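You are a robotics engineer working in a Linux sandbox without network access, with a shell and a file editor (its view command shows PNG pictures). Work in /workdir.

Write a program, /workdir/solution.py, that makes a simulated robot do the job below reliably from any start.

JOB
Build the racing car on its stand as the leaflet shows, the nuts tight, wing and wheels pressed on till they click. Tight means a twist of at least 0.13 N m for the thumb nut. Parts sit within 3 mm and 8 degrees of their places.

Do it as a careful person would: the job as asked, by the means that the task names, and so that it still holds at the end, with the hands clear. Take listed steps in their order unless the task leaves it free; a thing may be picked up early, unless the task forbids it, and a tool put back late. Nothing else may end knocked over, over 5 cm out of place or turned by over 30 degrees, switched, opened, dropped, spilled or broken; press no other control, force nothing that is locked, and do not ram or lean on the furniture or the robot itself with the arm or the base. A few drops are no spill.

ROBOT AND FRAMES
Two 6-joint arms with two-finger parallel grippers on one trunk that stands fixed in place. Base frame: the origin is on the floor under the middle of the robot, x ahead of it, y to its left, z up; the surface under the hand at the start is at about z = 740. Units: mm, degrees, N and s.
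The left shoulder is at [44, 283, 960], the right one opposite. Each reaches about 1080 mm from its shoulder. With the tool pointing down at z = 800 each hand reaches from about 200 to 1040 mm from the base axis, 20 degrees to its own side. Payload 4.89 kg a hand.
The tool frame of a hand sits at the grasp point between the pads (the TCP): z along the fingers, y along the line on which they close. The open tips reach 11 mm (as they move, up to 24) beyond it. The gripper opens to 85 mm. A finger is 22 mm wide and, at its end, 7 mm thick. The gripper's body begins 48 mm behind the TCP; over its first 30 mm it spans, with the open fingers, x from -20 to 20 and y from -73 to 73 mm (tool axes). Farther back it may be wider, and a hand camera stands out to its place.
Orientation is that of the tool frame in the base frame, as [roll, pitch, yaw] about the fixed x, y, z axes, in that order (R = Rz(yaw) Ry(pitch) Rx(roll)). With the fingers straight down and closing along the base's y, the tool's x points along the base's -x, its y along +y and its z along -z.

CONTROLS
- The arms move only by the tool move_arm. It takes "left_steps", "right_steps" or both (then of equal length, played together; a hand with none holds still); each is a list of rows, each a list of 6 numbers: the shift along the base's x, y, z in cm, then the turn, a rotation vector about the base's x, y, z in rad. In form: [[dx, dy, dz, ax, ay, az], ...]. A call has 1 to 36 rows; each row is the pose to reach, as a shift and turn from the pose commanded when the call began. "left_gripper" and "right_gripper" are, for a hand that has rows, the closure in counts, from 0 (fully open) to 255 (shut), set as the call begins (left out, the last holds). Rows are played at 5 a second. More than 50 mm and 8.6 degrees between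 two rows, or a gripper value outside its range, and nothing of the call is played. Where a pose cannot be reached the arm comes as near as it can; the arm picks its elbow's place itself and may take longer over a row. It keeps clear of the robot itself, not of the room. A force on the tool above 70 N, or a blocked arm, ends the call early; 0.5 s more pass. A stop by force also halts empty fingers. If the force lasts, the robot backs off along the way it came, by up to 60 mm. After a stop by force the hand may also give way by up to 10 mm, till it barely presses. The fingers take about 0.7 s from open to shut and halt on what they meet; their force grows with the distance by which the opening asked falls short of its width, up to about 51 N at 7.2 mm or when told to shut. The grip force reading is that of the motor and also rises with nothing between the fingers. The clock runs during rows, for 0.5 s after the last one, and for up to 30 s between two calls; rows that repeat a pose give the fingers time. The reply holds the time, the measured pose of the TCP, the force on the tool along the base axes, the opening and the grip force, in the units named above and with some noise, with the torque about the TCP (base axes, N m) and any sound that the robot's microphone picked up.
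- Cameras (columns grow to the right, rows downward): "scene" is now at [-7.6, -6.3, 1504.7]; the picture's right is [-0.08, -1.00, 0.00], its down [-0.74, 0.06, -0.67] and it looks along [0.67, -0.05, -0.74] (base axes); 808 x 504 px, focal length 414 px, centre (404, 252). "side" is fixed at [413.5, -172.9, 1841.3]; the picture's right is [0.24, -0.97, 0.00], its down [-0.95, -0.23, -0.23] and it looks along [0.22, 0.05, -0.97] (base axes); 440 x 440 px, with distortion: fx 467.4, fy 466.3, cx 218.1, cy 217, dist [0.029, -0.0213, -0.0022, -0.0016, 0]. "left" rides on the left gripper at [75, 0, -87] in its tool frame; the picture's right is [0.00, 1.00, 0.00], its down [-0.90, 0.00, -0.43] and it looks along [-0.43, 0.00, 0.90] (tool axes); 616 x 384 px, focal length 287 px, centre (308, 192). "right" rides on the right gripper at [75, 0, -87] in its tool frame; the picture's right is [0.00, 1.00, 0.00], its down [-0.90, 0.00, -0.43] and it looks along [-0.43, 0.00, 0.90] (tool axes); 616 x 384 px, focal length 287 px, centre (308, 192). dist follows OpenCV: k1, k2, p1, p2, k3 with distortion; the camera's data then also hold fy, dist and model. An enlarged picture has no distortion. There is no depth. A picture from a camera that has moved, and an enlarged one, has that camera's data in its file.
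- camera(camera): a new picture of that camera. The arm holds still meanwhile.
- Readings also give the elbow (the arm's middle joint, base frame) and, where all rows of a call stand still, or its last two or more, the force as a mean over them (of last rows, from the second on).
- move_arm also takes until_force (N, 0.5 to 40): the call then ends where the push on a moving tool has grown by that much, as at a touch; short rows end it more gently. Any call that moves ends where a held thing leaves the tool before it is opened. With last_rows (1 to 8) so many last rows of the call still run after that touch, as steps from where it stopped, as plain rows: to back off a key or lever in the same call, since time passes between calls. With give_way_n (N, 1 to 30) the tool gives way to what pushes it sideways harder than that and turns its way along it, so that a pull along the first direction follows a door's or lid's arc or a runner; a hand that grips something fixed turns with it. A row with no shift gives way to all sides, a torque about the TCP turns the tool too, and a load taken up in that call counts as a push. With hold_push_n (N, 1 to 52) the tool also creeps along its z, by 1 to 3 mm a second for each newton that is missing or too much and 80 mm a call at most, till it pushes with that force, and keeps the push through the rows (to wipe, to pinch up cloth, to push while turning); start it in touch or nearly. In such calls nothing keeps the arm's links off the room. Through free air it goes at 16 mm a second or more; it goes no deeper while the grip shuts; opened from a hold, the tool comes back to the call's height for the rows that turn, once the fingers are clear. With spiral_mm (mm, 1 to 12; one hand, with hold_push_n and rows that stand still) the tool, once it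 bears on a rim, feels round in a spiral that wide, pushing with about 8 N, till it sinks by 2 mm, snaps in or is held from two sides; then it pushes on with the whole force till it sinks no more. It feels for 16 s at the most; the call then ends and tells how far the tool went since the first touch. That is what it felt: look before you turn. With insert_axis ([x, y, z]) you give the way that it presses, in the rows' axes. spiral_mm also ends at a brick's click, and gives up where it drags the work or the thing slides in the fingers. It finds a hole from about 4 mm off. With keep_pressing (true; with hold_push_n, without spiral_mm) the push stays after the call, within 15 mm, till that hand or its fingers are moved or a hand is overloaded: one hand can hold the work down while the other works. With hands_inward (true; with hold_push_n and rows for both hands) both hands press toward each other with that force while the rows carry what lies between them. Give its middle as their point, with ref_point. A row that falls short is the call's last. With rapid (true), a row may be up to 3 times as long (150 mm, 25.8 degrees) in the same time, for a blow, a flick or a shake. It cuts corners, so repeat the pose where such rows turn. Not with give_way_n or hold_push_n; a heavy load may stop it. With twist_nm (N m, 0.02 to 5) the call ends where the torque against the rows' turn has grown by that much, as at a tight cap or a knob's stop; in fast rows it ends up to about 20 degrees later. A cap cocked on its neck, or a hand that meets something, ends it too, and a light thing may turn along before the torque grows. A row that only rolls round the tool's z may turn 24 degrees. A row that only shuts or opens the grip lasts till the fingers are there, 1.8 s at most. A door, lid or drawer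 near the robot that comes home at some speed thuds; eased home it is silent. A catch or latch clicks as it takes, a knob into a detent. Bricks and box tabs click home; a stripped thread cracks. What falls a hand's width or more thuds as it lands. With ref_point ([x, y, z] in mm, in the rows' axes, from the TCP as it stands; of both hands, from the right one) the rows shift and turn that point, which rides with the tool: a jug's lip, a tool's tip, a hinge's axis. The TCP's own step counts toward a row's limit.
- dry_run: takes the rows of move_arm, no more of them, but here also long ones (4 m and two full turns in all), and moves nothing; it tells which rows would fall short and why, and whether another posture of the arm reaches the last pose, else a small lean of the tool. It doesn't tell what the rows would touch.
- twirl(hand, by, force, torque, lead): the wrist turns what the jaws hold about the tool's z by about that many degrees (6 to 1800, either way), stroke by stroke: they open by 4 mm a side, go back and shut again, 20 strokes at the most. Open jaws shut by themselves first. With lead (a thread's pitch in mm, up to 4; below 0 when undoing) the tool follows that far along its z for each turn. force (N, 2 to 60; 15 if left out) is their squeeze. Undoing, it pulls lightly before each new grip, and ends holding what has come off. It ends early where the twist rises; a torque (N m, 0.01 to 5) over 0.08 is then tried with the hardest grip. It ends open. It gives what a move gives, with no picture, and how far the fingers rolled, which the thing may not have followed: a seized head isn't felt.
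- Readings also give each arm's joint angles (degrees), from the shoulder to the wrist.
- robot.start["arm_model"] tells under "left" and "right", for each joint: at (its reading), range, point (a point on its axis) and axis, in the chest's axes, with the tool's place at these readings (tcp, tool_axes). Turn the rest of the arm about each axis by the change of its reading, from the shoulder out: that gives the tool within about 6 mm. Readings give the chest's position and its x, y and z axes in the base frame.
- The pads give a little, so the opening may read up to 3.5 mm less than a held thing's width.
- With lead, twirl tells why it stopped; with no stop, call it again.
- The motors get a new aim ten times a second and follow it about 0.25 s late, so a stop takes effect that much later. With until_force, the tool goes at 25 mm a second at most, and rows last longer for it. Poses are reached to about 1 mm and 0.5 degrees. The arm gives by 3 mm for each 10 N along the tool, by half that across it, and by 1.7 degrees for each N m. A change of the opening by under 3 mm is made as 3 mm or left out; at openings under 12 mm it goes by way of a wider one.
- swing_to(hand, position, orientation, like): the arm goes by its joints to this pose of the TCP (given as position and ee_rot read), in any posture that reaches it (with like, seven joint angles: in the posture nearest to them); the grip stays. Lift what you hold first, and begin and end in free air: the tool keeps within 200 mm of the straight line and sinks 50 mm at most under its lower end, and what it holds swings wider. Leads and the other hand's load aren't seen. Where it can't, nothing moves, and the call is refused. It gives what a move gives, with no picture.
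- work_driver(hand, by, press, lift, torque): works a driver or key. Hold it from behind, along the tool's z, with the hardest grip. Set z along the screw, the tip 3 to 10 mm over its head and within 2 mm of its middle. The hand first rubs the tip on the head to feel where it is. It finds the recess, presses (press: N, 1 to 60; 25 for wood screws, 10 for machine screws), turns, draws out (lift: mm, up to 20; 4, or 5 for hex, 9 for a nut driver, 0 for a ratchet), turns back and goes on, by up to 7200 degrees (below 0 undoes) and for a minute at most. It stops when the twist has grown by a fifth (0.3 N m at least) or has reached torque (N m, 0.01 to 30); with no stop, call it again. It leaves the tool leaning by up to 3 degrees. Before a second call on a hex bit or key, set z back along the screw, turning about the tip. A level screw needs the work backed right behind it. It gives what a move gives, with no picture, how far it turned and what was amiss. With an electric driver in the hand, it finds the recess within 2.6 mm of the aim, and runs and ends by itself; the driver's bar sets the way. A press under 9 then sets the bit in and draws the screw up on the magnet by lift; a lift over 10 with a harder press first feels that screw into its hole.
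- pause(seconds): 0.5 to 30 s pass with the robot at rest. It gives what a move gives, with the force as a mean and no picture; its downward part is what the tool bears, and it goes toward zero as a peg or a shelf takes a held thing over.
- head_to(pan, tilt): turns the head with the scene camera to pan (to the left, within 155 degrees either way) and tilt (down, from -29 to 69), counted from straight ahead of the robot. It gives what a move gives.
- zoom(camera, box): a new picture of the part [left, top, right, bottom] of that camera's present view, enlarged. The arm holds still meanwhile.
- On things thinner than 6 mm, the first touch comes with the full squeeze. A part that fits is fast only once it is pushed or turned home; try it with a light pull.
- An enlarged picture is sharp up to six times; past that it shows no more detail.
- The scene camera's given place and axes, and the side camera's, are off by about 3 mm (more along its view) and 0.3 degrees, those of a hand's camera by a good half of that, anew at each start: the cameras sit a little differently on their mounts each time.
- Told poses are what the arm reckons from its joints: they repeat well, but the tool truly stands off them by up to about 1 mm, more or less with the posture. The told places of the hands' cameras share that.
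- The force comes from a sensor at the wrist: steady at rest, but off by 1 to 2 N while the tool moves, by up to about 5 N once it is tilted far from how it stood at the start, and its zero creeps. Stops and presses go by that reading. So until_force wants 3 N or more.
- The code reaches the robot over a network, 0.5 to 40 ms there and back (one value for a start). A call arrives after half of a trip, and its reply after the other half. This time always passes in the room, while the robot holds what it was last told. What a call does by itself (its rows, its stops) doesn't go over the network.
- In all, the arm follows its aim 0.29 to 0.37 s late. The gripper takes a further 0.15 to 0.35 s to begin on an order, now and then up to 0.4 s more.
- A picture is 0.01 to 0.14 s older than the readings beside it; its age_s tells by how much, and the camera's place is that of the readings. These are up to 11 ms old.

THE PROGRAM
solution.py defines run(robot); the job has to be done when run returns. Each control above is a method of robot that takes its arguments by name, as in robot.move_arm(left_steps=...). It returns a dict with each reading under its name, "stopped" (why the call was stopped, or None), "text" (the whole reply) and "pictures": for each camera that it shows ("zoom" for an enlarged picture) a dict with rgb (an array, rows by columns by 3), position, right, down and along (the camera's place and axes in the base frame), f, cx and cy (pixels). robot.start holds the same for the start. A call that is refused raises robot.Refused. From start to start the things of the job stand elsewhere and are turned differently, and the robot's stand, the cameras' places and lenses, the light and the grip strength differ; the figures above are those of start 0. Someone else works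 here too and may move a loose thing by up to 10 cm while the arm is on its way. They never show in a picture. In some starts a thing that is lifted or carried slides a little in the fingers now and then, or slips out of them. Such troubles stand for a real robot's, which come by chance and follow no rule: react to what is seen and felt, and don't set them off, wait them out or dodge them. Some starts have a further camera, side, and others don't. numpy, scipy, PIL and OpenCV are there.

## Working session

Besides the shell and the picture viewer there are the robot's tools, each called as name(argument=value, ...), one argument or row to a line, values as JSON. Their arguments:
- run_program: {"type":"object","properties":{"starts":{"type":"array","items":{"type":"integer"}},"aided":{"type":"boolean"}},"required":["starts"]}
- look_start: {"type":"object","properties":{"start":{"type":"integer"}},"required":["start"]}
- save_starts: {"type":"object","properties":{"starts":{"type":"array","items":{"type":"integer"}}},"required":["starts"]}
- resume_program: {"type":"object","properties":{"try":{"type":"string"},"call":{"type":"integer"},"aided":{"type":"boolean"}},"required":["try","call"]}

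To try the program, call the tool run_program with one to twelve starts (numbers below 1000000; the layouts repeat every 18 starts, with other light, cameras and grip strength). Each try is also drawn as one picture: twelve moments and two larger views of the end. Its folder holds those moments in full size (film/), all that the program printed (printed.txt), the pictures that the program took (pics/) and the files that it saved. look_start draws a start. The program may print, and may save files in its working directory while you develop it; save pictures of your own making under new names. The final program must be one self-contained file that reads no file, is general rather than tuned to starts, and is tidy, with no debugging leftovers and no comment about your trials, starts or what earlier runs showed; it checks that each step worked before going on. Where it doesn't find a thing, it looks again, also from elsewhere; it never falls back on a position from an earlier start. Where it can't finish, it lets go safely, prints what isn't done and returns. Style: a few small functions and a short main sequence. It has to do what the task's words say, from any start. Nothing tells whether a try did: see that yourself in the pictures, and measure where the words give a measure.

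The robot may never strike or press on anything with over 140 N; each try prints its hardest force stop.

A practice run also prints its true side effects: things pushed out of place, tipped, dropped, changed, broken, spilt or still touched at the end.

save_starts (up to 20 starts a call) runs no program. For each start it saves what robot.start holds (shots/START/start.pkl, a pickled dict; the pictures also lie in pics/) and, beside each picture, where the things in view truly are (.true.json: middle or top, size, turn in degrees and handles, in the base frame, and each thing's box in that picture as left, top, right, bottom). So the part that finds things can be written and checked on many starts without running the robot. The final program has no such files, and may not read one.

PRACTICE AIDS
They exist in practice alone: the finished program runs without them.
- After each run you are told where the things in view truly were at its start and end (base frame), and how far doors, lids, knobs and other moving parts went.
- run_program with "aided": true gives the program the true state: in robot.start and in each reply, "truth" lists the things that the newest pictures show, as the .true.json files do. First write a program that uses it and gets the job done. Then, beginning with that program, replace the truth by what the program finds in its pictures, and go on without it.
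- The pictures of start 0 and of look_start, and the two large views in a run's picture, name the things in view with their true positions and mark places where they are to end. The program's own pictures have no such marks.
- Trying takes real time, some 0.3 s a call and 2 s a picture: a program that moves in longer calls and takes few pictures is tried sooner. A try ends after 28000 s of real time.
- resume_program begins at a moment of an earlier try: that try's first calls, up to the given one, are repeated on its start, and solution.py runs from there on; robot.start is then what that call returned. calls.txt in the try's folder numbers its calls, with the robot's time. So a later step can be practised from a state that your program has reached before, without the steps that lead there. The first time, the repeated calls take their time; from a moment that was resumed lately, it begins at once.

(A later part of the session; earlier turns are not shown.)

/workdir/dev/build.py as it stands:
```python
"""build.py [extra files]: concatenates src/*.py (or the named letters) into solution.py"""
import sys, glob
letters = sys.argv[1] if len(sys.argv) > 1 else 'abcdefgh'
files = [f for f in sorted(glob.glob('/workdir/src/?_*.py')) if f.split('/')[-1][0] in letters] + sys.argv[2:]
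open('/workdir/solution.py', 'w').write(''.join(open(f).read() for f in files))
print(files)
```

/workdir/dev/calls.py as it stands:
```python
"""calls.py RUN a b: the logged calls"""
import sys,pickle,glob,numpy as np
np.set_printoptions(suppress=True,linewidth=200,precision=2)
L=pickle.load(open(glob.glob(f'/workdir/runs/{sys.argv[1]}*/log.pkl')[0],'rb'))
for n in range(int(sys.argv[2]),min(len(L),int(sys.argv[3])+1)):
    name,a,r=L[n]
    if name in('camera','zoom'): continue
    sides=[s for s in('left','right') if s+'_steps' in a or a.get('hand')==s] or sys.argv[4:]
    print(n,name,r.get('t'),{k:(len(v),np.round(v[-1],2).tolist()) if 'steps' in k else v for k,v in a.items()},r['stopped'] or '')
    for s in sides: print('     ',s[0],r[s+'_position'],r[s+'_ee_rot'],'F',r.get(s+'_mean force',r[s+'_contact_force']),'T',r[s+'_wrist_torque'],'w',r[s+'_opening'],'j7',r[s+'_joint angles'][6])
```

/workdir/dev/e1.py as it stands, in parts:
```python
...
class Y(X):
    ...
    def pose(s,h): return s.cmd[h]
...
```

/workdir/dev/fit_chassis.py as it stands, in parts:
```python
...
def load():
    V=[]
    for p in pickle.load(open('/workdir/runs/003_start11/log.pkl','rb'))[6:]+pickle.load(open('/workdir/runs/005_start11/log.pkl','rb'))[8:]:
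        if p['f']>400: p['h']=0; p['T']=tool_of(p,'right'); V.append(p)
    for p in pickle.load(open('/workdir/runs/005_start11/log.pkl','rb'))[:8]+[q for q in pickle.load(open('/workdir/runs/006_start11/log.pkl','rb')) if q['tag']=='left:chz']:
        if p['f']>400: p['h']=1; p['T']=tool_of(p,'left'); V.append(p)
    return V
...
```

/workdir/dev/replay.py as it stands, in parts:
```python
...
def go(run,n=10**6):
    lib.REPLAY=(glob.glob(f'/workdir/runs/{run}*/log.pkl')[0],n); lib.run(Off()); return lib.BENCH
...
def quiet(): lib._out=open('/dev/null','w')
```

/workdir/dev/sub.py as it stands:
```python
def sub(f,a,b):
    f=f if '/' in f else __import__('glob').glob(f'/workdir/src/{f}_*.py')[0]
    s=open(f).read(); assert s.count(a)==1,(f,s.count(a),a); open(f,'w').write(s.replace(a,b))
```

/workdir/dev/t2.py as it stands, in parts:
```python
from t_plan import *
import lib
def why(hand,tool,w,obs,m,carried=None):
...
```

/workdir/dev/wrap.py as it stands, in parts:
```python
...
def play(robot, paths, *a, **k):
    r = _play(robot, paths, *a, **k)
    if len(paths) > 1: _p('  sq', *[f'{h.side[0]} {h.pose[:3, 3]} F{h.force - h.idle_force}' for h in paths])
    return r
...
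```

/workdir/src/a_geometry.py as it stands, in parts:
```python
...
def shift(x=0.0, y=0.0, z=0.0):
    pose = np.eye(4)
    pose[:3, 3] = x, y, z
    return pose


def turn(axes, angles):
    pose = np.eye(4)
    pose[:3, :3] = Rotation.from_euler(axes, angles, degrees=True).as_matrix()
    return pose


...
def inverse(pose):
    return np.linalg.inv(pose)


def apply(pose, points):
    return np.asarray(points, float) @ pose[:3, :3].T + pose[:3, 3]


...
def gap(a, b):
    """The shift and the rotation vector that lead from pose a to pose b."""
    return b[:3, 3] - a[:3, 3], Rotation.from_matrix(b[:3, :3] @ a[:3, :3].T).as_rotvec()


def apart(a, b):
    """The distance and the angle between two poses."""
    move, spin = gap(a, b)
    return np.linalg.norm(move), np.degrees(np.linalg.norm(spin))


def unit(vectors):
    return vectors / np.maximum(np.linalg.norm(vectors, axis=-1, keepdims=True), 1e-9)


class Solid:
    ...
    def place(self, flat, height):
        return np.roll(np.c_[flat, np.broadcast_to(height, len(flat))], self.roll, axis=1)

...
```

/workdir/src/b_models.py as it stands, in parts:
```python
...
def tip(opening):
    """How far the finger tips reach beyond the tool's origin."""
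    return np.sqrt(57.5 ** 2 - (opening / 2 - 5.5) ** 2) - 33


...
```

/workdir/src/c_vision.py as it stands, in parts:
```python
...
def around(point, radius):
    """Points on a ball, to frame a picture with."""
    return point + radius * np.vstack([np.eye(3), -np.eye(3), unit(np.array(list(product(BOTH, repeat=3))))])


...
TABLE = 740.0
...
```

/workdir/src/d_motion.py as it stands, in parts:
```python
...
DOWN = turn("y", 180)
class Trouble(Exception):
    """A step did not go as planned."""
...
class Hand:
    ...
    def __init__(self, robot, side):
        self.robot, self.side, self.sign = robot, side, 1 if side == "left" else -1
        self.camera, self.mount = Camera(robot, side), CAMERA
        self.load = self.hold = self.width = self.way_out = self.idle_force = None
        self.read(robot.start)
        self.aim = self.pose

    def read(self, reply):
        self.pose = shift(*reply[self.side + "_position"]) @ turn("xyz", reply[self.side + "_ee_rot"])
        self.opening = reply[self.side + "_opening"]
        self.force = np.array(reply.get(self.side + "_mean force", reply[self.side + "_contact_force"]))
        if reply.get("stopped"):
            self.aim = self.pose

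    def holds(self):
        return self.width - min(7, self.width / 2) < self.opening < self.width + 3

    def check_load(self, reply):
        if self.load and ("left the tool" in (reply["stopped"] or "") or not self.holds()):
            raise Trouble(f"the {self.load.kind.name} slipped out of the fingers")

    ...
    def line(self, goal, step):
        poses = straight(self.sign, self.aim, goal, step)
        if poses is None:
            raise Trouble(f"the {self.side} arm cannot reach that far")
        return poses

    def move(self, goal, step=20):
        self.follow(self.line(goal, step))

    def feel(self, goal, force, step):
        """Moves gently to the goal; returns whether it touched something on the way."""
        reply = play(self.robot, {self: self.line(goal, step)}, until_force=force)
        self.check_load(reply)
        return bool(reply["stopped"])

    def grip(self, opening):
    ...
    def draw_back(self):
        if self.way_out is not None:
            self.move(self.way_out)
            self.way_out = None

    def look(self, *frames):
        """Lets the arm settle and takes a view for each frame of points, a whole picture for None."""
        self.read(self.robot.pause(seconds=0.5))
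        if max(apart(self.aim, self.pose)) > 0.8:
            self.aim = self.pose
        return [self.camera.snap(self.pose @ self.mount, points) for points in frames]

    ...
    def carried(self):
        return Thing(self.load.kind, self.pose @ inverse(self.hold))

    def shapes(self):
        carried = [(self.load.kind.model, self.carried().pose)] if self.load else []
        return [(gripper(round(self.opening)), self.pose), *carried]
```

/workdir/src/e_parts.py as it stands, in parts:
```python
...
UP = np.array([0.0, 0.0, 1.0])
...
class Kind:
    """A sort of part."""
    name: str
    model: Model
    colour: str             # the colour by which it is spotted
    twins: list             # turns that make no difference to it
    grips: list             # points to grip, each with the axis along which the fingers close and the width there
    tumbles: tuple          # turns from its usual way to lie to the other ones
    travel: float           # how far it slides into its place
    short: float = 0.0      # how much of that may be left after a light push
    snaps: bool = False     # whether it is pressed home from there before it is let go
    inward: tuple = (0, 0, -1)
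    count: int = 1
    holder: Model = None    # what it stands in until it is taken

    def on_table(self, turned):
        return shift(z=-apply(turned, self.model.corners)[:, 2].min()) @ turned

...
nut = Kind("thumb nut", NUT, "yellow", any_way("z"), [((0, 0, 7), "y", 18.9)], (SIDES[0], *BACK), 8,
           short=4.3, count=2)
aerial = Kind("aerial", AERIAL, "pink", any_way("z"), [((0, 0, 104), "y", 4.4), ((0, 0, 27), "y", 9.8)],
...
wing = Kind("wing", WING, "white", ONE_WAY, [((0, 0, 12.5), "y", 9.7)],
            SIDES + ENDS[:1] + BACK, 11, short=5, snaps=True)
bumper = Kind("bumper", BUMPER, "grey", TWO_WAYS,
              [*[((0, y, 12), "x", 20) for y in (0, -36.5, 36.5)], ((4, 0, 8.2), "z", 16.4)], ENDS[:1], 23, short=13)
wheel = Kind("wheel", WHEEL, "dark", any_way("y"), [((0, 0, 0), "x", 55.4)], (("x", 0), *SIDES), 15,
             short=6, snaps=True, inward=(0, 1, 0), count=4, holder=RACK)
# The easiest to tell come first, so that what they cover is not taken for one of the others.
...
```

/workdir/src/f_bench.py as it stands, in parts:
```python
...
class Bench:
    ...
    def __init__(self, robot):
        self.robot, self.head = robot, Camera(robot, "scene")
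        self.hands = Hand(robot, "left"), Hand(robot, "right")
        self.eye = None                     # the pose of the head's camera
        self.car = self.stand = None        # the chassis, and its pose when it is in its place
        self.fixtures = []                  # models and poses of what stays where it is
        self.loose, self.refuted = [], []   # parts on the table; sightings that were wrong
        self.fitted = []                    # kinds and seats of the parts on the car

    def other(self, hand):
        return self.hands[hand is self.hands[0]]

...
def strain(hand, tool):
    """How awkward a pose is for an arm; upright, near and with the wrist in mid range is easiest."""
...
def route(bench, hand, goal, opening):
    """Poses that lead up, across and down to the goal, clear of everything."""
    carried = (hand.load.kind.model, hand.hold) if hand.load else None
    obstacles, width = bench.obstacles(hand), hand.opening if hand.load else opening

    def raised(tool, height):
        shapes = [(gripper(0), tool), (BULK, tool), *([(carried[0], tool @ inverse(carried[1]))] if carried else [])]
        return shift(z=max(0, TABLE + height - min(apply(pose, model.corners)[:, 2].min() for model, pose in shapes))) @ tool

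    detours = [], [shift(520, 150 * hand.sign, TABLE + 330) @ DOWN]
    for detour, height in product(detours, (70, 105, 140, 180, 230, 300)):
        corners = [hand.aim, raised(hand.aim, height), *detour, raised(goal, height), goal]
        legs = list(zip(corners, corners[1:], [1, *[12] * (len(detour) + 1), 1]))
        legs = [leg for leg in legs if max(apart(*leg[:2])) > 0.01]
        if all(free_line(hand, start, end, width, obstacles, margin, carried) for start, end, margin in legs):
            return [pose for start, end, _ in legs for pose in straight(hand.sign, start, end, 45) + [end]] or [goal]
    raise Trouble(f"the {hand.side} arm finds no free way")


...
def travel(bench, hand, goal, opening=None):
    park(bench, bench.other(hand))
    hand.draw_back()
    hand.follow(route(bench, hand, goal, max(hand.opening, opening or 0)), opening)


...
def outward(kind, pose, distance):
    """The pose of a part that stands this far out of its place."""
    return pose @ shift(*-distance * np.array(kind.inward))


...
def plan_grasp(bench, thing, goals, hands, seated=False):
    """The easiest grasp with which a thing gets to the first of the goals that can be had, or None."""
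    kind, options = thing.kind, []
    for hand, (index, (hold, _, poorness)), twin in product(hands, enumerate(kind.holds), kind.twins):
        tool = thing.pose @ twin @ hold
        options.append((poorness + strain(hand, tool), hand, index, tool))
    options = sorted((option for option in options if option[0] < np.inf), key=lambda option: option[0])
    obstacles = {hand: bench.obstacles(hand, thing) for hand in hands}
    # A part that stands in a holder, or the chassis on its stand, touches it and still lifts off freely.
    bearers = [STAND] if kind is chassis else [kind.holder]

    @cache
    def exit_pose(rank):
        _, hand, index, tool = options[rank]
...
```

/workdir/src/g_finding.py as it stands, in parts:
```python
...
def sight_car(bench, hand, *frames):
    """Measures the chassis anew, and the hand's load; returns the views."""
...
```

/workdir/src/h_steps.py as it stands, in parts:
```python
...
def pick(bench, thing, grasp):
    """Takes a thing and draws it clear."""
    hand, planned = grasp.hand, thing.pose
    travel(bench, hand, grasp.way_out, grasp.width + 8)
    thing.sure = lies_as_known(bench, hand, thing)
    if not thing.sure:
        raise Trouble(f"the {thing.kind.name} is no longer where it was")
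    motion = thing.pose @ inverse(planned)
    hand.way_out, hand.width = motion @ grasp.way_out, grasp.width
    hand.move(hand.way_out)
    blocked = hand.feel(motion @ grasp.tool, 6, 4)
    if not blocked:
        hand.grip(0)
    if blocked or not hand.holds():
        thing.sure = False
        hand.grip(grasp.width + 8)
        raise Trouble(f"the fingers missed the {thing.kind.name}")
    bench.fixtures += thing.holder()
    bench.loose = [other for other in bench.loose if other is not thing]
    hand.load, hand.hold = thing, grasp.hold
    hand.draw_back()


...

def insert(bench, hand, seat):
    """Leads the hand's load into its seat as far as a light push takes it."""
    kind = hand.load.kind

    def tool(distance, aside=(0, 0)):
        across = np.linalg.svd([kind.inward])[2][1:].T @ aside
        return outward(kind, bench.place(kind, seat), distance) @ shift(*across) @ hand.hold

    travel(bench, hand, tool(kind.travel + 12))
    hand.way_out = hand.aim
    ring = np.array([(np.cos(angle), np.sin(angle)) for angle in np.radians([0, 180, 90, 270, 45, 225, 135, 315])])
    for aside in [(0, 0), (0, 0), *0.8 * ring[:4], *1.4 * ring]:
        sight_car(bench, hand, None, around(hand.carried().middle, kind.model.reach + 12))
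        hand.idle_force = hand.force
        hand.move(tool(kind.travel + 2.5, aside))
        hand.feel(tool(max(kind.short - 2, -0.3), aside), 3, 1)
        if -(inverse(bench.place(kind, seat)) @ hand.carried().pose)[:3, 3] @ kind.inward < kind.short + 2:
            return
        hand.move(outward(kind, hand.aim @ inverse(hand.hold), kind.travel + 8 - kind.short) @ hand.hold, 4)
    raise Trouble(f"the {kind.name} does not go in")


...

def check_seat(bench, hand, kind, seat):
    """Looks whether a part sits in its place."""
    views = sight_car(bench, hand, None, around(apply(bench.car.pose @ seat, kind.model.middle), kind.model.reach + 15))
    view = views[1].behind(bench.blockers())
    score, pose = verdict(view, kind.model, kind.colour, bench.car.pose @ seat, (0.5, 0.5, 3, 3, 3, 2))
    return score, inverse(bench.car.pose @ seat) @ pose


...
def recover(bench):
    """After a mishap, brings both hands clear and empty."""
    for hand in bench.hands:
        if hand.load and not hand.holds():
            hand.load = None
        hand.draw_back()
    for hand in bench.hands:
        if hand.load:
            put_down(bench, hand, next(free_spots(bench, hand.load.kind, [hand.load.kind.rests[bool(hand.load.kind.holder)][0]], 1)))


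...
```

View /workdir/runs/015_start9/film.png

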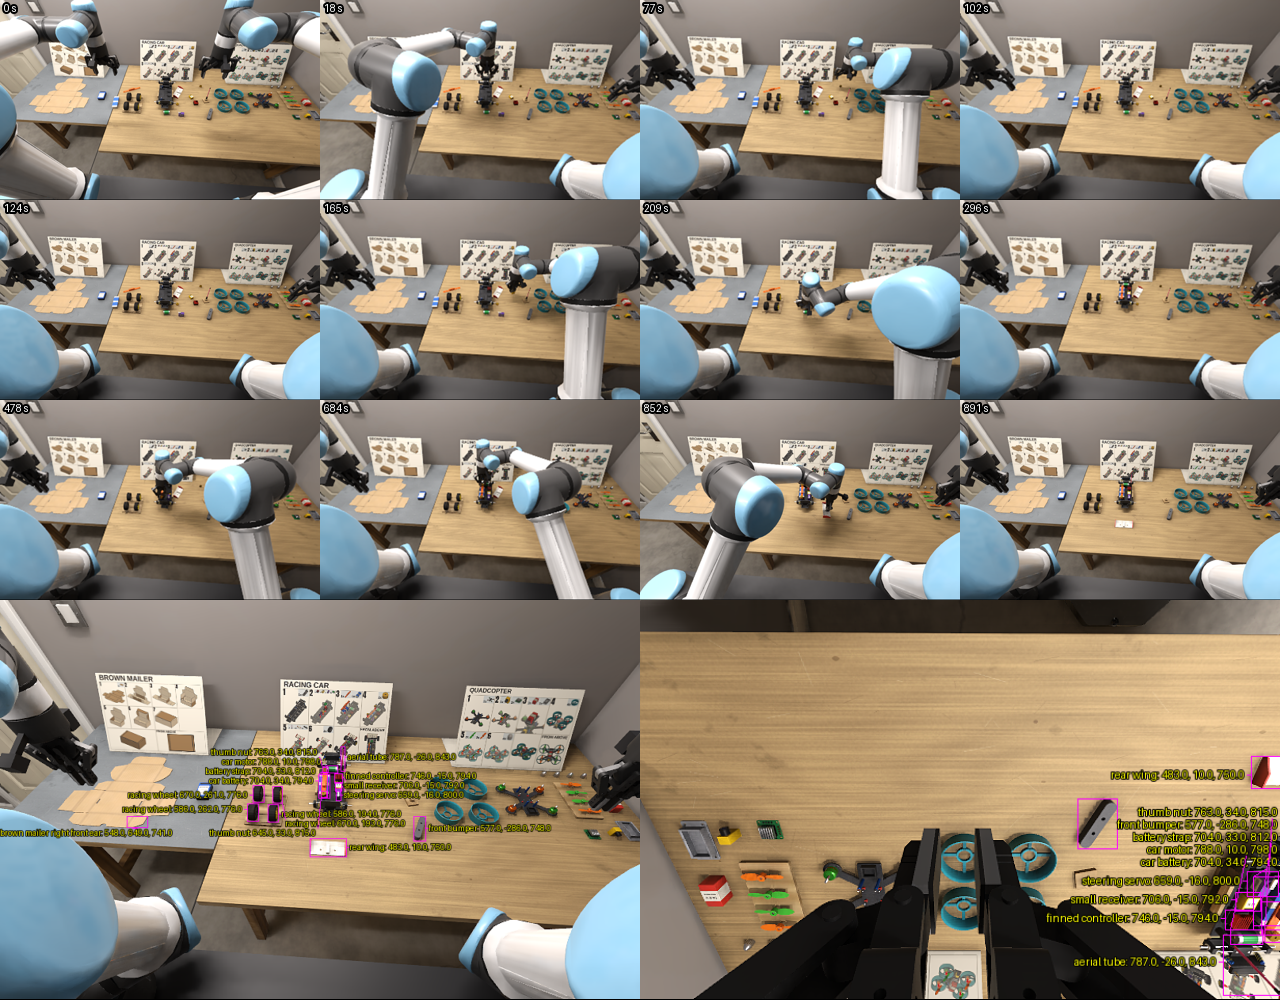

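```bash
cd /workdir/dev
python3 - <<'E'
from sub import sub
sub('d','''        self.read(robot.start)
        self.aim = self.pose
''','''        self.clicked = False
        self.read(robot.start)
        self.aim = self.pose
''')
sub('d','''        if reply.get("stopped"):
''','''        self.clicked |= any(sound in str(reply.get("heard")) for sound in ("snap", "click"))
        if reply.get("stopped"):
''')
sub('d','''        reply = play(self.robot, {self: self.line(goal, step)}, until_force=force)
        self.check_load(reply)
        return bool(reply["stopped"])
''','''        start, way = self.aim, unit(gap(self.aim, goal)[0])
        reply = play(self.robot, {self: self.line(goal, step)}, until_force=force)
        self.check_load(reply)
        if "on the row's line" in (reply["stopped"] or ""):
            self.aim = shift(*way * (way @ gap(start, self.pose)[0])) @ start
        return bool(reply["stopped"])

    def bring(self, goal):
        """Moves the load to a pose near by, and works off what the joints' friction leaves undone."""
        self.move(goal @ self.hold, 5)
        for _ in range(3):
            miss = gap(self.carried().pose, goal)[0]
            if np.linalg.norm(miss) < 0.3:
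                return
            self.move(shift(*miss) @ self.aim)
''')
sub('d','if max(apart(self.aim, self.pose)) > 0.8:','if max(apart(self.aim, self.pose)) > 1.2:')
sub('e','short=4.3, count=2','short=2.5, count=2')
sub('e','11, short=5, snaps=True','11, short=2, snaps=True')
sub('e','23, short=13)','23, short=12)')
sub('e','short=6, snaps=True, inward','short=4, snaps=True, inward')
sub('e','# how much of that may be left after a light push','# how much of that is left to do once it has been led in')
sub('f','''    detours = [], [shift(520, 150 * hand.sign, TABLE + 330) @ DOWN]
    for detour, height in product(detours, (70, 105, 140, 180, 230, 300)):
        corners = [hand.aim, raised(hand.aim, height), *detour, raised(goal, height), goal]
''','''    beside = [shift(x, y * hand.sign) @ goal for x, y in ((-20, 150), (-20, -150), (-200, 0))]
    detours = [], *([pose] for pose in beside), [shift(520, 150 * hand.sign, TABLE + 330) @ DOWN]
    for detour, height in product(detours, (70, 105, 140, 180, 230, 300)):
        corners = [hand.aim, *(raised(pose, height) for pose in (hand.aim, *detour, goal)), goal]
''')
sub('f','''        options.append((poorness + strain(hand, tool), hand, index, tool))''','''        options.append((poorness + strain(hand, tool) + 25 * bench.tried.count((kind, hand)), hand, index, tool))''')
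sub('f','''        self.fitted = []                    # kinds and seats of the parts on the car
''','''        self.fitted = []                    # kinds and seats of the parts on the car
        self.tried = []                     # kinds and hands of the attempts that have gone wrong
''')
sub('h','''    hand.load, hand.hold = thing, grasp.hold
''','''    hand.load, hand.hold = thing, grasp.hold @ shift(*(inverse(motion @ grasp.tool) @ hand.pose)[:3, 3] * (1, 0, 1))
''')
s=open('../src/h_steps.py').read()
a=s.index('def insert('); b=s.index('def check_seat(')
s=s[:a]+'''def left_to_go(bench, hand, seat):
    """How far the hand's load stands out of its seat."""
    kind = hand.load.kind
    return -(inverse(bench.place(kind, seat)) @ hand.carried().pose)[:3, 3] @ kind.inward


def insert(bench, hand, seat):
    """Leads the hand's load into its seat; where it meets the rim, looks again and tries a little to the side."""
    kind = hand.load.kind
    way, across = bench.place(kind, seat)[:3, :3] @ kind.inward, np.linalg.svd([kind.inward])[2][1:].T
    travel(bench, hand, outward(kind, bench.place(kind, seat), kind.travel + 12) @ hand.hold)
    hand.way_out = hand.aim
    ring = np.array([(np.cos(angle), np.sin(angle)) for angle in np.radians([0, 180, 90, 270, 45, 225, 135, 315])])
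    for aside in [(0, 0), (0, 0), *0.8 * ring[:4], *1.4 * ring]:
        sight_car(bench, hand, None, around(hand.carried().middle, kind.model.reach + 12))
        hand.idle_force = hand.force
        hand.bring(outward(kind, bench.place(kind, seat), kind.travel + 2.5) @ shift(*across @ aside))
        hand.feel(shift(*way * (left_to_go(bench, hand, seat) - kind.short + 0.3)) @ hand.aim, 3, 1)
        if left_to_go(bench, hand, seat) < kind.short + 3:
            return
        hand.move(shift(*way * (left_to_go(bench, hand, seat) - kind.travel - 8)) @ hand.aim, 4)
    raise Trouble(f"the {kind.name} does not go in")


# ---------------------------------------------------------------- fastening

def screw_down(bench, hand, seat):
    """Turns the nut that the hand holds on its stud until it is tight."""
    upright = shift(z=1.5) @ bench.car.pose @ seat @ hand.hold
    for _ in range(10):
        reply = bench.robot.twirl(hand=hand.side, by=720, force=15, torque=0.22, lead=0.7)
        hand.read(reply)
        hand.aim = hand.pose
        if reply["stopped"]:
            break
        play(bench.robot, {hand: [upright] * 2})
    if "twist" not in (reply["stopped"] or ""):
        raise Trouble("the thumb nut does not get tight")


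def brace(bench, helper, kind, seat):
    """Sets a hand's shut fingers against the car where they take up a push on this seat; returns the way they push.

    For the wing that is the front gearbox; for a wheel, the other end of its axle or the wheel on that.
    """
    side = helper.sign
    if kind is wing:
        way, spot = -UP, shift(-97, 0, 67.4) @ turn("x", -22 * side) @ DOWN @ shift(0, -7.5 * side, -tip(0))
    else:
        paired = any(other is wheel and place[0, 3] == seat[0, 3] for other, place in bench.fitted)
        way = -side * bench.car.pose[:3, 1]
        spot = shift(seat[0, 3], side * (80.7 if paired else 71.3), 56) @ turn("zx", (-90 * side, -15 * side))
        spot = spot @ DOWN @ shift(11, 0, 5 - tip(0))
    near = shift(*-6 * way) @ bench.car.pose @ spot
    travel(bench, helper, shift(z=50) @ near, 0)
    helper.way_out = helper.aim
    helper.move(near)
    helper.look()
    helper.idle_force = helper.force
    helper.feel(shift(*5.5 * way) @ near, 3, 1)
    return way


def push_with(bench, ways, force):
    """Moves both hands by as much as their arms give, so that each pushes along its way with this force alone."""
    paths = {}
    for hand, way in ways.items():
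        lacking, along = force * way + hand.force - hand.idle_force, hand.aim[:3, 2]
        step = 0.15 * (lacking + along * (along @ lacking))
        paths[hand] = [shift(*step - way * max(step @ way - 2, 0)) @ hand.aim] * 3
    play(bench.robot, paths)


def press_home(bench, hand, seat):
    """Presses the hand's load on till it clicks, while the other hand pushes as hard to keep the car in its place."""
    kind, helper = hand.load.kind, bench.other(hand)
    hand.clicked = helper.clicked = False
    ways = {hand: (bench.car.pose @ seat)[:3, :3] @ kind.inward, helper: brace(bench, helper, kind, seat)}
    for force in (4, 4, 5, *range(6, 58, 3)):
        push_with(bench, ways, force)
        if hand.clicked or helper.clicked:
            break
    home = helper.clicked or left_to_go(bench, hand, seat) < 2.5
    for share in (1, 0.7, 0.4, 0.1, 0):
        push_with(bench, ways, share * force)
    helper.move(shift(*-6 * ways[helper]) @ helper.aim)
    helper.draw_back()
    if not home:
        raise Trouble(f"the {kind.name} does not go home")
    if not helper.clicked:
        print(f"The {kind.name} was pressed on with {force} N, but no click was heard.")


'''+s[b:]
s=s.replace('''        if hand.load and not hand.holds():
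            hand.load = None
''','''        if hand.load and not hand.holds():
            hand.load = None
        elif hand.load:
            bench.tried.append((hand.load.kind, hand))
''')
s=s.replace("        if hand.clicked or helper.clicked:\n","        if helper.clicked:\n").replace("hand.clicked = helper.clicked = False","helper.clicked = False")
open('../src/h_steps.py','w').write(s)
E
cd .. && python3 dev/build.py abcdefgh dev/wrap.py >/dev/null
```

```text
(no output)
```

run_program(
  starts=[3,9],
  aided=true,
)

```text
start 3: the program ran to its end; ended at 1027 s after 498 calls; force stops 0; side effects: none; picture: runs/016_start3/film.png
truly, at the start (base frame, mm): car battery middle [406.0, 239.0, 751.0], turned -55.0 degrees; finned controller middle [432.0, -115.0, 751.0], turned 6.0 degrees; small receiver middle [406.0, -175.0, 749.0], turned -49.0 degrees; steering servo middle [513.0, -191.0, 757.0], turned 45.0 degrees; car motor middle [835.0, -271.0, 753.0], turned 161.0 degrees; battery strap middle [570.0, 78.0, 747.0], turned 80.0 degrees; front bumper middle [676.0, -146.0, 748.0], turned -119.0 degrees; aerial tube middle [563.0, -297.0, 808.0], turned -114.0 degrees; racing wheel middle [518.0, 214.0, 776.0], turned 2.0 degrees; racing wheel middle [521.0, 146.0, 776.0], turned -178.0 degrees; racing wheel middle [602.0, 217.0, 776.0], turned 2.0 degrees; racing wheel middle [605.0, 149.0, 776.0], turned -178.0 degrees; thumb nut middle [462.0, 60.0, 746.0], turned 9.0 degrees; thumb nut middle [585.0, -196.0, 746.0], turned 23.0 degrees; rear wing middle [715.0, -273.0, 750.0], turned -61.0 degrees; wheel board middle [561.0, 181.0, 746.0], turned -88.0 degrees
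truly, at the end (base frame, mm): car battery middle [601.0, -17.0, 794.0], turned -89.0 degrees; finned controller middle [643.0, -65.0, 794.0], turned -89.0 degrees; small receiver middle [604.0, -65.0, 792.0], turned -89.0 degrees; steering servo middle [556.0, -66.0, 800.0], turned -90.0 degrees; car motor middle [685.0, -40.0, 798.0], turned 91.0 degrees; battery strap middle [601.0, -16.0, 812.0], turned 91.0 degrees; front bumper middle [676.0, -146.0, 748.0], turned -119.0 degrees; aerial tube middle [563.0, -297.0, 808.0], turned -103.0 degrees; racing wheel middle [518.0, 214.0, 776.0], turned 2.0 degrees; racing wheel middle [521.0, 146.0, 776.0], turned -178.0 degrees; racing wheel middle [602.0, 217.0, 776.0], turned 2.0 degrees; racing wheel middle [605.0, 149.0, 776.0], turned -178.0 degrees; thumb nut middle [542.0, -17.0, 815.0], turned -4.0 degrees; thumb nut middle [660.0, -16.0, 815.0], turned 28.0 degrees; rear wing middle [715.0, -273.0, 750.0], turned -61.0 degrees; brown mailer right front ear middle [448.0, 599.0, 741.0], turned to -0.0 degrees (shut 90.0, open 0.0)
truly, parts that move: brown mailer right front ear turns from 90 (shut) to 0 (open) degrees: -0 at the start, -0 to -0 on the way, -0 at the end
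The aerial slipped out of the fingers.
A aerial cannot be found.
A aerial cannot be found.
A aerial cannot be found.
A aerial cannot be found.
Stopped because a aerial cannot be found. Not fitted: aerial, wing, bumper, wheel, wheel, wheel, wheel.

start 9: the program ran to its end; ended at 1480 s after 666 calls; force stops 0; side effects: none; picture: runs/016_start9/film.png
truly, at the start (base frame, mm): car battery middle [634.0, 350.0, 751.0], turned -84.0 degrees; finned controller middle [666.0, -203.0, 751.0], turned 9.0 degrees; small receiver middle [722.0, -176.0, 749.0], turned -61.0 degrees; steering servo middle [559.0, -96.0, 757.0], turned 177.0 degrees; car motor middle [570.0, -3.0, 753.0], turned -84.0 degrees; battery strap middle [775.0, 267.0, 747.0], turned -154.0 degrees; front bumper middle [577.0, -286.0, 748.0], turned -22.0 degrees; aerial tube middle [699.0, -279.0, 808.0], turned -77.0 degrees; racing wheel middle [586.0, 262.0, 776.0], turned -1.0 degrees; racing wheel middle [586.0, 194.0, 776.0], turned 180.0 degrees; racing wheel middle [670.0, 261.0, 776.0], turned -1.0 degrees; racing wheel middle [670.0, 193.0, 776.0], turned 180.0 degrees; thumb nut middle [649.0, -76.0, 746.0], turned -154.0 degrees; thumb nut middle [845.0, -260.0, 746.0], turned -74.0 degrees; rear wing middle [767.0, -83.0, 750.0], turned -24.0 degrees; wheel board middle [627.0, 228.0, 746.0], turned -91.0 degrees
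truly, at the end (base frame, mm): car battery middle [701.0, 34.0, 794.0], turned -90.0 degrees; finned controller middle [742.0, -15.0, 794.0], turned 90.0 degrees; small receiver middle [702.0, -15.0, 792.0], turned -90.0 degrees; steering servo middle [655.0, -16.0, 800.0], turned -90.0 degrees; car motor middle [784.0, 10.0, 798.0], turned -90.0 degrees; battery strap middle [700.0, 34.0, 812.0], turned -90.0 degrees; front bumper middle [557.0, -90.0, 748.0], turned 180.0 degrees; aerial tube middle [783.0, -27.0, 843.0], turned -60.0 degrees; racing wheel middle [586.0, 262.0, 776.0], turned -1.0 degrees; racing wheel middle [586.0, 194.0, 776.0], turned 180.0 degrees; racing wheel middle [670.0, 261.0, 776.0], turned -1.0 degrees; racing wheel middle [670.0, 193.0, 776.0], turned 180.0 degrees; thumb nut middle [641.0, 34.0, 815.0], turned -83.0 degrees; thumb nut middle [759.0, 34.0, 815.0], turned -59.0 degrees; rear wing middle [844.0, 10.0, 840.0], turned -90.0 degrees; brown mailer right front ear middle [548.0, 649.0, 741.0], turned to -0.0 degrees (shut 90.0, open 0.0)
truly, parts that move: brown mailer right front ear turns from 90 (shut) to 0 (open) degrees: -0 at the start, -0 to -0 on the way, -0 at the end
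The bumper cannot be got at.
The bumper cannot be got at.
The bumper cannot be got at.
The fingers missed the bumper.
The bumper cannot be got at.
Stopped because the bumper cannot be got at. Not fitted: bumper, wheel, wheel, wheel, wheel.
```

```bash
cd /workdir; grep 'feel\|RECOVER\|!' runs/016_start3/log.txt | cut -c1-150 | head -40;  grep -A28 'plan aerial' runs/016_start3/log.txt | cut -c1-160| head -40; echo; grep 'feel' runs/016_start9/log.txt | head -14 | cut -c1-120;  grep -A36 'plan wing seat' runs/016_start9/log.txt | cut -c1-160; grep -B8 'RECOVER the fingers' runs/016_start9/log.txt | cut -c1-160
```

```text
[101 154s]   feel True goal-pose [-0.28  0.26 -0.71] F [ 0.6 -1.  -0.4]
[122 181s]   feel False goal-pose [ 0.05 -0.17 -0.61] F [ 0.6 -1.2 -0.7]
[143 213s]   feel True goal-pose [-0.2  -0.53 -6.38] F [ 1.1 -1.5 -0.7]
[152 222s]   feel True goal-pose [-0.6   0.01 -5.37] F [ 0.6 -0.3  0.1]
[161 231s]   feel True goal-pose [-0.16 -0.21 -6.36] F [ 0.8 -0.7 -0.5]
[167 237s]   feel True goal-pose [-0.27 -0.14 -6.04] F [ 0.8 -0.5  0. ]
[176 245s]   feel True goal-pose [-0.08  0.42 -7.09] F [ 0.6 -0.3  0. ]
[185 255s]   feel True goal-pose [ 0.11  0.17 -0.71] F [ 0.5 -0.8  0.8]
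[206 287s]   feel True goal-pose [-0.27  0.2  -0.65] F [ 0.6 -1.  -0.3]
[226 318s]   feel False goal-pose [-0.54 -0.12 -0.06] F [-0.5 -0.1 -0.5]
[247 346s]   feel True goal-pose [-0.03 -0.27 -1.37] F [-0.8 -0.4  1.3]
[265 370s]   feel True goal-pose [ 0.39  0.21 -1.96] F [-0.7 -0.1  1.1]
[266 420s]    ! twirl ['fingers rolled: 720.0']
[268 471s]    ! twirl ['fingers rolled: 720.0']
[270 523s]    ! twirl ['fingers rolled: 720.0']
[272 536s]    ! twirl ['fingers rolled: 1.0', 'stopped: the twist at the wrist rose to the torque asked for']
[294 568s]   feel True goal-pose [-0.17 -0.46 -4.6 ] F [ 0.8 -0.6 -0.4]
[303 576s]   feel True goal-pose [-0.27 -0.45 -3.44] F [ 0.6 -1.6 -0.1]
[312 585s]   feel True goal-pose [ 0.6   0.12 -4.41] F [ 0.2 -1.2  0.8]
[321 594s]   feel True goal-pose [ 0.18  0.19 -2.25] F [ 1.  -0.7 -0.5]
[322 644s]    ! twirl ['fingers rolled: 720.0']
[324 696s]    ! twirl ['fingers rolled: 720.0']
[326 748s]    ! twirl ['fingers rolled: 720.0']
[328 761s]    ! twirl ['fingers rolled: 1.0', 'stopped: the twist at the wrist rose to the torque asked for']
[340 778s]    ! move_arm ['stopped in row 4 (right hand): the held thing left the tool; the commanded pose is now the measured one']
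[340 778s] RECOVER the aerial slipped out of the fingers ['fit', 'fetch', 'pick', 'draw_back', 'move', 'follow', 'check_load']
[380 841s] RECOVER a aerial cannot be found ['fit', 'fetch', 'search']
[419 902s] RECOVER a aerial cannot be found ['fit', 'fetch', 'search']
[458 963s] RECOVER a aerial cannot be found ['fit', 'fetch', 'search']
[497 1024s] RECOVER a aerial cannot be found ['fit', 'fetch', 'search']
[333 765s] plan aerial seat ('right', 0, 0, array([ 0.,  0., 95.]), array([685., -76., 784.,  16.])) 1.0s
[336 770s] last look aerial True 0.47 [0.3 0.5] true-est [-1.3 -0.3  0. ] yaw -114.0 tilt 0
[340 778s]    ! move_arm ['stopped in row 4 (right hand): the held thing left the tool; the commanded pose is now the measured one']
[340 778s] RECOVER the aerial slipped out of the fingers ['fit', 'fetch', 'pick', 'draw_back', 'move', 'follow', 'check_load']
[346 782s] spot aerial [[566.0, -297.0, 746.0, 64.0]] 0.6s
[349 786s] confirm aerial right False 0.00 [ 565.8 -297.1  745.8   63.6] moved [0. 0.] true-est [-56.5  26.8  63.8] yaw -103.0 tilt 0
[349 786s] spot aerial [] 0.6s
[352 791s] spot aerial [] 0.0s
[356 799s] spot aerial [] 0.2s
[360 807s] spot aerial [] 0.0s
[364 814s] spot aerial [] 0.0s
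[368 822s] spot aerial [] 0.0s
[372 828s] spot aerial [] 0.0s
[376 835s] spot aerial [] 0.2s
[380 841s] spot aerial [] 0.0s
[380 841s] RECOVER a aerial cannot be found ['fit', 'fetch', 'search']
[385 843s] spot aerial [[565.0, -297.0, 746.0, 64.0]] 0.5s
[388 848s] confirm aerial right False 0.00 [ 565.  -296.8  745.8   63.5] moved [0. 0.] true-est [-55.7  26.6  63.8] yaw -103.0 tilt 0
[388 848s] spot aerial [] 0.5s
[391 853s] spot aerial [] 0.0s
[395 861s] spot aerial [] 0.2s
[399 868s] spot aerial [] 0.0s
[403 876s] spot aerial [] 0.0s
[407 883s] spot aerial [] 0.0s
[411 890s] spot aerial [] 0.0s
[415 896s] spot aerial [] 0.2s
[419 902s] spot aerial [] 0.0s
[419 902s] RECOVER a aerial cannot be found ['fit', 'fetch', 'search']
[424 904s] spot aerial [[566.0, -297.0, 746.0, 64.0]] 0.5s

[102 161s]   feel True goal-pose [-0.58 -0.03 -5.51] F [ 0.3 -0.3 -0.7]
[109 168s]   feel True goal-pose [-0.28 -0.27 -5.26] F [ 0.2 -0.3 -0.4]
[118 178s]   feel False goal-pose [ 0.24 -0.43 -0.41] F [0.4 0.2 0.5]
[139 207s]   feel False goal-pose [ 0.14  0.11 -0.39] F [-0.1 -0.1  0.2]
[160 239s]   feel False goal-pose [ 0.02  0.5  -0.24] F [ 0.1 -0.2  0.1]
[178 266s]   feel False goal-pose [ 0.31  0.36 -0.69] F [ 0.5  0.  -0.5]
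[197 298s]   feel False goal-pose [-0.38  0.05 -0.04] F [-0.4  0.2 -0.2]
[218 329s]   feel False goal-pose [ 0.04 -0.22  0.16] F [ 0.2 -0.1 -0.1]
[240 365s]   feel True goal-pose [ 0.26  0.7  -2.32] F [ 0.4 -0.2  0.7]
[266 562s]   feel True goal-pose [ 0.04 -0.2  -2.43] F [ 0.4 -0.6  0.6]
[294 768s]   feel False goal-pose [-0.63 -0.49 -0.71] F [ 0.3 -0.6 -0.1]
[315 798s]   feel True goal-pose [-0.15 -0.79 -7.81] F [ 0.5 -0.3  0.3]
[324 809s]   feel False goal-pose [-0.02 -0.51 -0.21] F [0.4 0.3 0.9]
[328 818s]   feel False goal-pose [-0.43  0.12 -0.31] F [ 0.2  1.  -0.5]
[299 773s] plan wing seat ('right', 15, 15, array([0.9, 0. , 9.1]), array([840.,  10., 830.,   0.])) 0.4s
[302 778s] last look wing True 0.75 [77.7 50.7] true-est [-0.6  0.2 -0. ] yaw -24.0 tilt 0
[306 786s] picked wing 9.9
[310 792s]   hold 0.57 [-0.23  0.05  0.51 -0.04  0.54 -0.01]
[310 792s]   car right [-1.87 -0.35  0.25 -0.01  0.01  0.26]
[315 798s]   feel True goal-pose [-0.15 -0.79 -7.81] F [ 0.5 -0.3  0.3]
[319 801s]   hold 0.57 [ 0.05  0.02  0.08  0.05 -0.2  -0.08]
[319 801s]   car right [-2.   -0.42  0.54 -0.    0.05  0.27]
[324 809s]   feel False goal-pose [-0.02 -0.51 -0.21] F [0.4 0.3 0.9]
[328 818s]   feel False goal-pose [-0.43  0.12 -0.31] F [ 0.2  1.  -0.5]
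[329 819s]   sq r [834.3   9.4 864.3] F[0.38 0.21 1.35] l [619.1  10.8 833.7] F[-0.02  0.03  0.04]
[330 820s]   sq r [834.3   9.4 864.2] F[0.63 0.21 3.01] l [618.9  11.  832.5] F[ 0.15  0.05 -0.25]
[331 821s]   sq r [834.2   9.4 864.1] F[1.21 0.35 3.72] l [619.2  10.2 831.7] F[0.06 0.56 1.76]
[332 823s]   sq r [834.8   9.5 864. ] F[-0.29  0.07  5.34] l [619.1  10.3 831.7] F[-0.19  0.31  4.22]
[333 824s]   sq r [834.6   9.5 864. ] F[0.71 0.16 6.87] l [619.1  10.3 831.6] F[-0.61  0.48  6.22]
[334 825s]   sq r [835.1   9.9 864. ] F[-0.78 -0.2   8.41] l [619.1  10.3 831.6] F[-1.39  0.83 10.18]
[335 827s]   sq r [835.2   9.9 863.9] F[-2.16 -0.89 11.59] l [619.1  10.3 831.6] F[-2.3   3.45 12.65]
[336 828s]   sq r [835.1  10.1 863.9] F[-0.01 -0.38 14.6 ] l [619.1  10.3 831.5] F[ 0.82  1.   14.17]
[337 829s]   sq r [835.1  10.  863.9] F[-2.63  0.5  17.61] l [619.   10.4 831.5] F[ 0.59  1.09 18.02]
[338 830s]   sq r [835.1  10.  863.8] F[-2.99  0.27 19.48] l [619.   10.3 831.5] F[-0.96  3.93 22.19]
[339 832s]   sq r [835.    9.9 863.7] F[-0.35  0.68 22.39] l [619.   10.4 831.4] F[-0.71  1.76 24.26]
[340 833s]   sq r [835.   10.  863.7] F[-4.27 -2.31 25.84] l [619.   10.4 831.4] F[-0.61  1.78 26.19]
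[341 834s]   sq r [834.9  10.  863.5] F[-1.44 -0.11 28.57] l [619.   10.5 831.4] F[-1.5   2.   30.34]
[342 836s]   sq r [834.7   9.9 863.3] F[-2.51 -0.47 31.42] l [619.   10.5 831.3] F[-1.72  2.18 32.5 ]
[343 837s]    ! move_arm ['heard: snap']
[343 837s]   sq r [834.5   9.5 862.5] F[-3.98 -1.46 33.13] l [619.   10.5 831.3] F[-2.52  2.57 36.5 ]
[344 838s]   sq r [834.5   9.5 862.5] F[-3.57 -1.12 34.42] l [618.9  10.6 831.3] F[-0.23  2.4  38.3 ]
[345 840s]   sq r [834.5   9.4 862.5] F[-0.47  0.04 31.1 ] l [618.9  10.6 831.3] F[ 1.83 -0.74 32.34]
[346 841s]   sq r [834.5   9.4 862.5] F[ 0.19  0.73 24.94] l [619.   10.6 831.4] F[ 1.68 -4.15 22.57]
[347 842s]   sq r [834.3   9.1 862.5] F[ 3.97  1.87 15.13] l [619.   11.2 831.5] F[ 2.42 -3.6  12.9 ]
[348 844s]   sq r [834.2   9.  862.5] F[4.12 0.38 7.51] l [618.8  11.5 831.6] F[ 1.01 -2.    6.76]
[355 852s]   car right [-2.89 -0.44 -0.05  0.01  0.03  0.02]
[355 852s] SEAT wing 0.44 [ 0.25  0.06 -0.62 -0.09 -0.44 -0.06] true-est [-1.   0.8 -0.2] yaw -90.0 tilt 0
[355 852s] plan bumper seat None 1.6s
[358 862s] plan bumper aside ('right', 0, 0, array([0., 0., 3.]), array([518.,  10., 740.,   0.])) 0.2s
[361 867s] last look bumper True 0.88 [0.2 0. ] true-est [-1.   0.2 -0.2] yaw -22.0 tilt 0
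[365 875s] picked bumper 20.1
[566 1283s] plan bumper aside ('left', 0, 0, array([0., 0., 3.]), array([558., -90., 740., -90.])) 0.2s
[569 1288s] last look bumper True 0.86 [0.5 0.6] true-est [-0.8 -0.3 -0.2] yaw 91.0 tilt 0
[573 1297s] picked bumper 20.1
[576 1302s]   hold 0.67 [-0.27  0.1   0.02  0.11 -0.35  0.05]
[578 1306s]   feel True goal-pose [ 0.21 -0.04 -1.78] F [ 0.2  0.6 -0.2]
[580 1309s] plan bumper seat None 1.4s
[582 1315s] plan bumper aside ('right', 0, 0, array([0., 0., 3.]), array([518.,  10., 740.,   0.])) 0.2s
[585 1321s] last look bumper True 0.88 [0.7 0.4] true-est [-0.3  0.6 -0.2] yaw 180.0 tilt 0
[589 1330s] RECOVER the fingers missed the bumper ['fit', 'fetch', '<genexpr>', 'set_aside', 'pick']
```

```bash
cd /workdir/dev && python3 calls.py 016_start9 586 589 | cut -c1-200; sed -i 's/^from t_plan import \*/from lib import */; /^if __name__/,$d' t2.py; cat > t4.py <<'E'
from replay import *
import lib
from t2 import why
quiet(); b=go('016_start9',355)
for h in b.hands:
  for tw in bumper.twins:
    for hold,w,c in bumper.holds:
        T=outward(bumper,b.car.pose@shift(-128,0,43)@tw,12)@hold
        if T[2,2]<-.96 and abs(hold[1,3])>25 and c<9 and w==20 and tw[0,0]>0 and hold[1,3]*h.sign>0: print(h.side,c,apply(hold,(0,0,tip(w))),T[:3,0],T[:3,2],why(h,T,w+5,b.shapes(),1.5))
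E
OMP_NUM_THREADS=1 python3 t4.py 2>&1 | grep -v '^ ' | cut -c1-220 | head -24
```

```text
586 move_arm 1321.8 {'right_steps': (2, [0.06, -0.09, 0.0, 0.0, -0.0, -0.01])} 
      r [557.8, -91.2, 822.6] [-179.8, 0.0, 179.6] F [0.5, 0.2, 0.4] T [-0.03, 0.08, 0.01] w 27.6 j7 20.9
587 move_arm 1325.3 {'until_force': 6, 'right_steps': (14, [0.0, -0.0, -5.5, 0.0, 0.0, 0.0])} 
      r [557.7, -91.0, 767.1] [-179.8, 0.0, 179.6] F [0.7, -0.1, 0.4] T [0.01, 0.08, 0.01] w 27.6 j7 21.0
588 move_arm 1327.4 {'right_steps': (5, [0.0, 0.0, 0.0, 0.0, 0.0, 0.0]), 'right_gripper': 255} 
      r [557.6, -91.0, 767.1] [-179.8, 0.0, 179.6] F [0.47, -0.14, 0.48] T [0.01, 0.05, 0.01] w 0.0 j7 21.0
589 move_arm 1329.7 {'right_steps': (5, [0.0, 0.0, 0.0, 0.0, 0.0, 0.0]), 'right_gripper': 171} 
      r [557.6, -91.1, 767.1] [-179.8, 0.0, 179.6] F [0.47, -0.15, 0.48] T [0.0, 0.05, 0.0] w 27.9 j7 21.0
SystemExit: end of the record

left 2 [ 0.  36.5  3. ] [-0. -1. -0.] [-0.  0. -1.] [('grip', 'CHASSIS', -111.8, 30.8, 63.5, -3.7)]
left 8 [ 0.  36.5  6. ] [-0. -1. -0.] [-0.  0. -1.] [('grip', 'CHASSIS', -111.8, 30.8, 87.4, -3.7)]
left 2 [ 0.  36.5  3. ] [0. 1. 0.] [-0.  0. -1.] [('grip', 'CHASSIS', -111.8, 30.8, 63.5, -3.7)]
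left 8 [ 0.  36.5  6. ] [0. 1. 0.] [-0.  0. -1.] [('grip', 'CHASSIS', -111.8, 30.8, 87.4, -3.7)]
left 2 [-0.   34.17  3.31] [-0.   -0.97  0.26] [-0.   -0.26 -0.97] [('grip', 'CHASSIS', -111.8, 30.8, 63.5, -3.7)]
left 8 [-0.   34.95  6.2 ] [-0.   -0.97  0.26] [-0.   -0.26 -0.97] [('grip', 'CHASSIS', -111.8, 30.8, 67.0, -3.7)]
left 2 [-0.   34.17  3.31] [ 0.    0.97 -0.26] [-0.   -0.26 -0.97] [('grip', 'CHASSIS', -111.8, 30.8, 63.5, -3.7)]
left 8 [-0.   34.95  6.2 ] [ 0.    0.97 -0.26] [-0.   -0.26 -0.97] [('grip', 'CHASSIS', -111.8, 30.8, 67.0, -3.7)]
left 2 [ 0.   38.83  3.31] [-0.   -0.97 -0.26] [-0.    0.26 -0.97] [('grip', 'CHASSIS', -111.8, 30.8, 63.5, -3.7)]
left 8 [ 0.   38.05  6.2 ] [-0.   -0.97 -0.26] [-0.    0.26 -0.97] [('grip', 'CHASSIS', -111.8, 30.8, 63.5, -3.7)]
left 2 [ 0.   38.83  3.31] [0.   0.97 0.26] [-0.    0.26 -0.97] [('grip', 'CHASSIS', -111.8, 30.8, 63.5, -3.7)]
left 8 [ 0.   38.05  6.2 ] [0.   0.97 0.26] [-0.    0.26 -0.97] [('grip', 'CHASSIS', -111.8, 30.8, 63.5, -3.7)]
right 1 [  0.  -36.5   3. ] [-0. -1. -0.] [-0.  0. -1.] [('grip', 'CHASSIS', -111.8, -29.7, 63.5, -3.7)]
right 7 [  0.  -36.5   6. ] [-0. -1. -0.] [-0.  0. -1.] [('grip', 'CHASSIS', -111.8, -29.7, 87.4, -3.7)]
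right 1 [  0.  -36.5   3. ] [0. 1. 0.] [-0.  0. -1.] [('grip', 'CHASSIS', -111.8, -29.7, 63.5, -3.7)]
right 7 [  0.  -36.5   6. ] [0. 1. 0.] [-0.  0. -1.] [('grip', 'CHASSIS', -111.8, -29.7, 87.4, -3.7)]
right 1 [ -0.   -38.83   3.31] [-0.   -0.97  0.26] [-0.   -0.26 -0.97] [('grip', 'CHASSIS', -111.8, -29.7, 87.4, -3.7)]
right 7 [ -0.   -38.05   6.2 ] [-0.   -0.97  0.26] [-0.   -0.26 -0.97] [('grip', 'CHASSIS', -111.8, -29.7, 87.4, -3.7)]
right 1 [ -0.   -38.83   3.31] [ 0.    0.97 -0.26] [-0.   -0.26 -0.97] [('grip', 'CHASSIS', -111.8, -29.7, 87.4, -3.7)]
right 7 [ -0.   -38.05   6.2 ] [ 0.    0.97 -0.26] [-0.   -0.26 -0.97] [('grip', 'CHASSIS', -111.8, -29.7, 87.4, -3.7)]
right 1 [  0.   -34.17   3.31] [-0.   -0.97 -0.26] [-0.    0.26 -0.97] [('grip', 'CHASSIS', -111.8, -30.8, 67.0, -3.7)]
right 7 [  0.   -34.95   6.2 ] [-0.   -0.97 -0.26] [-0.    0.26 -0.97] [('grip', 'CHASSIS', -111.8, -30.8, 67.0, -3.7)]
```

```bash
cd /workdir/dev
grep -A9 'RECOVER the fingers' ../runs/016_start9/log.txt | cut -c1-160; sed -i 's/c<9 and w==20/13<c<28 and abs(hold[1,3])>40 and T[2,2]<-.99 and h.sign<0 and w==20/' t4.py; OMP_NUM_THREADS=1 python3 t4.py 2>&1 | grep -v '^ ' | cut -c1-220 | head -12
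```

```text
[589 1330s] RECOVER the fingers missed the bumper ['fit', 'fetch', '<genexpr>', 'set_aside', 'pick']
[593 1334s] confirm bumper right False 0.00 [557.3 -90.6 740.  -90.4] moved [0. 0.] true-est [-20.3 -56.4  -0.2] yaw -179.0 tilt 0
[598 1338s] spot bumper [[539.0, -146.0, 740.0, 91.0]] 5.8s
[601 1348s] confirm bumper right True 0.82 [ 537.5 -147.4  740.    91.1] moved [1.8 0. ] true-est [-0.5  0.4 -0.2] yaw -179.0 tilt 0
[601 1348s] plan bumper seat None 1.4s
[603 1353s] plan bumper aside ('right', 0, 0, array([0., 0., 3.]), array([518.,  10., 740.,   0.])) 0.2s
[606 1358s] last look bumper True 0.86 [0.2 0.1] true-est [-0.7  0.4 -0.2] yaw -179.0 tilt 0
[610 1367s] picked bumper 20.1
[613 1372s]   hold 0.72 [0.28 0.   0.04 0.02 0.04 0.01]
[615 1376s]   feel True goal-pose [-0.69  0.56 -1.56] F [ 0.6 -0.2  0.8]
SystemExit: end of the record

right 15 [ -0.  -43.5   3. ] [-0. -1. -0.] [-0.  0. -1.] [('grip', 'CHASSIS', -105.7, -46.7, 66.6, -2.3)]
right 21 [ -0.  -43.5   6. ] [-0. -1. -0.] [-0.  0. -1.] [('grip', 'CHASSIS', -105.7, -46.7, 66.6, 0.7)]
right 26.0 [ -0.  -43.5   8.5] [-0. -1. -0.] [-0.  0. -1.] [('grip', 'CHASSIS', -108.0, -49.7, 63.8, 1.1)]
right 15 [ -0.  -43.5   3. ] [0. 1. 0.] [-0.  0. -1.] [('grip', 'CHASSIS', -105.7, -46.7, 66.6, -2.3)]
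right 21 [ -0.  -43.5   6. ] [0. 1. 0.] [-0.  0. -1.] [('grip', 'CHASSIS', -105.7, -46.7, 66.6, 0.7)]
right 26.0 [ -0.  -43.5   8.5] [0. 1. 0.] [-0.  0. -1.] [('grip', 'CHASSIS', -108.0, -49.7, 63.8, 1.1)]
```

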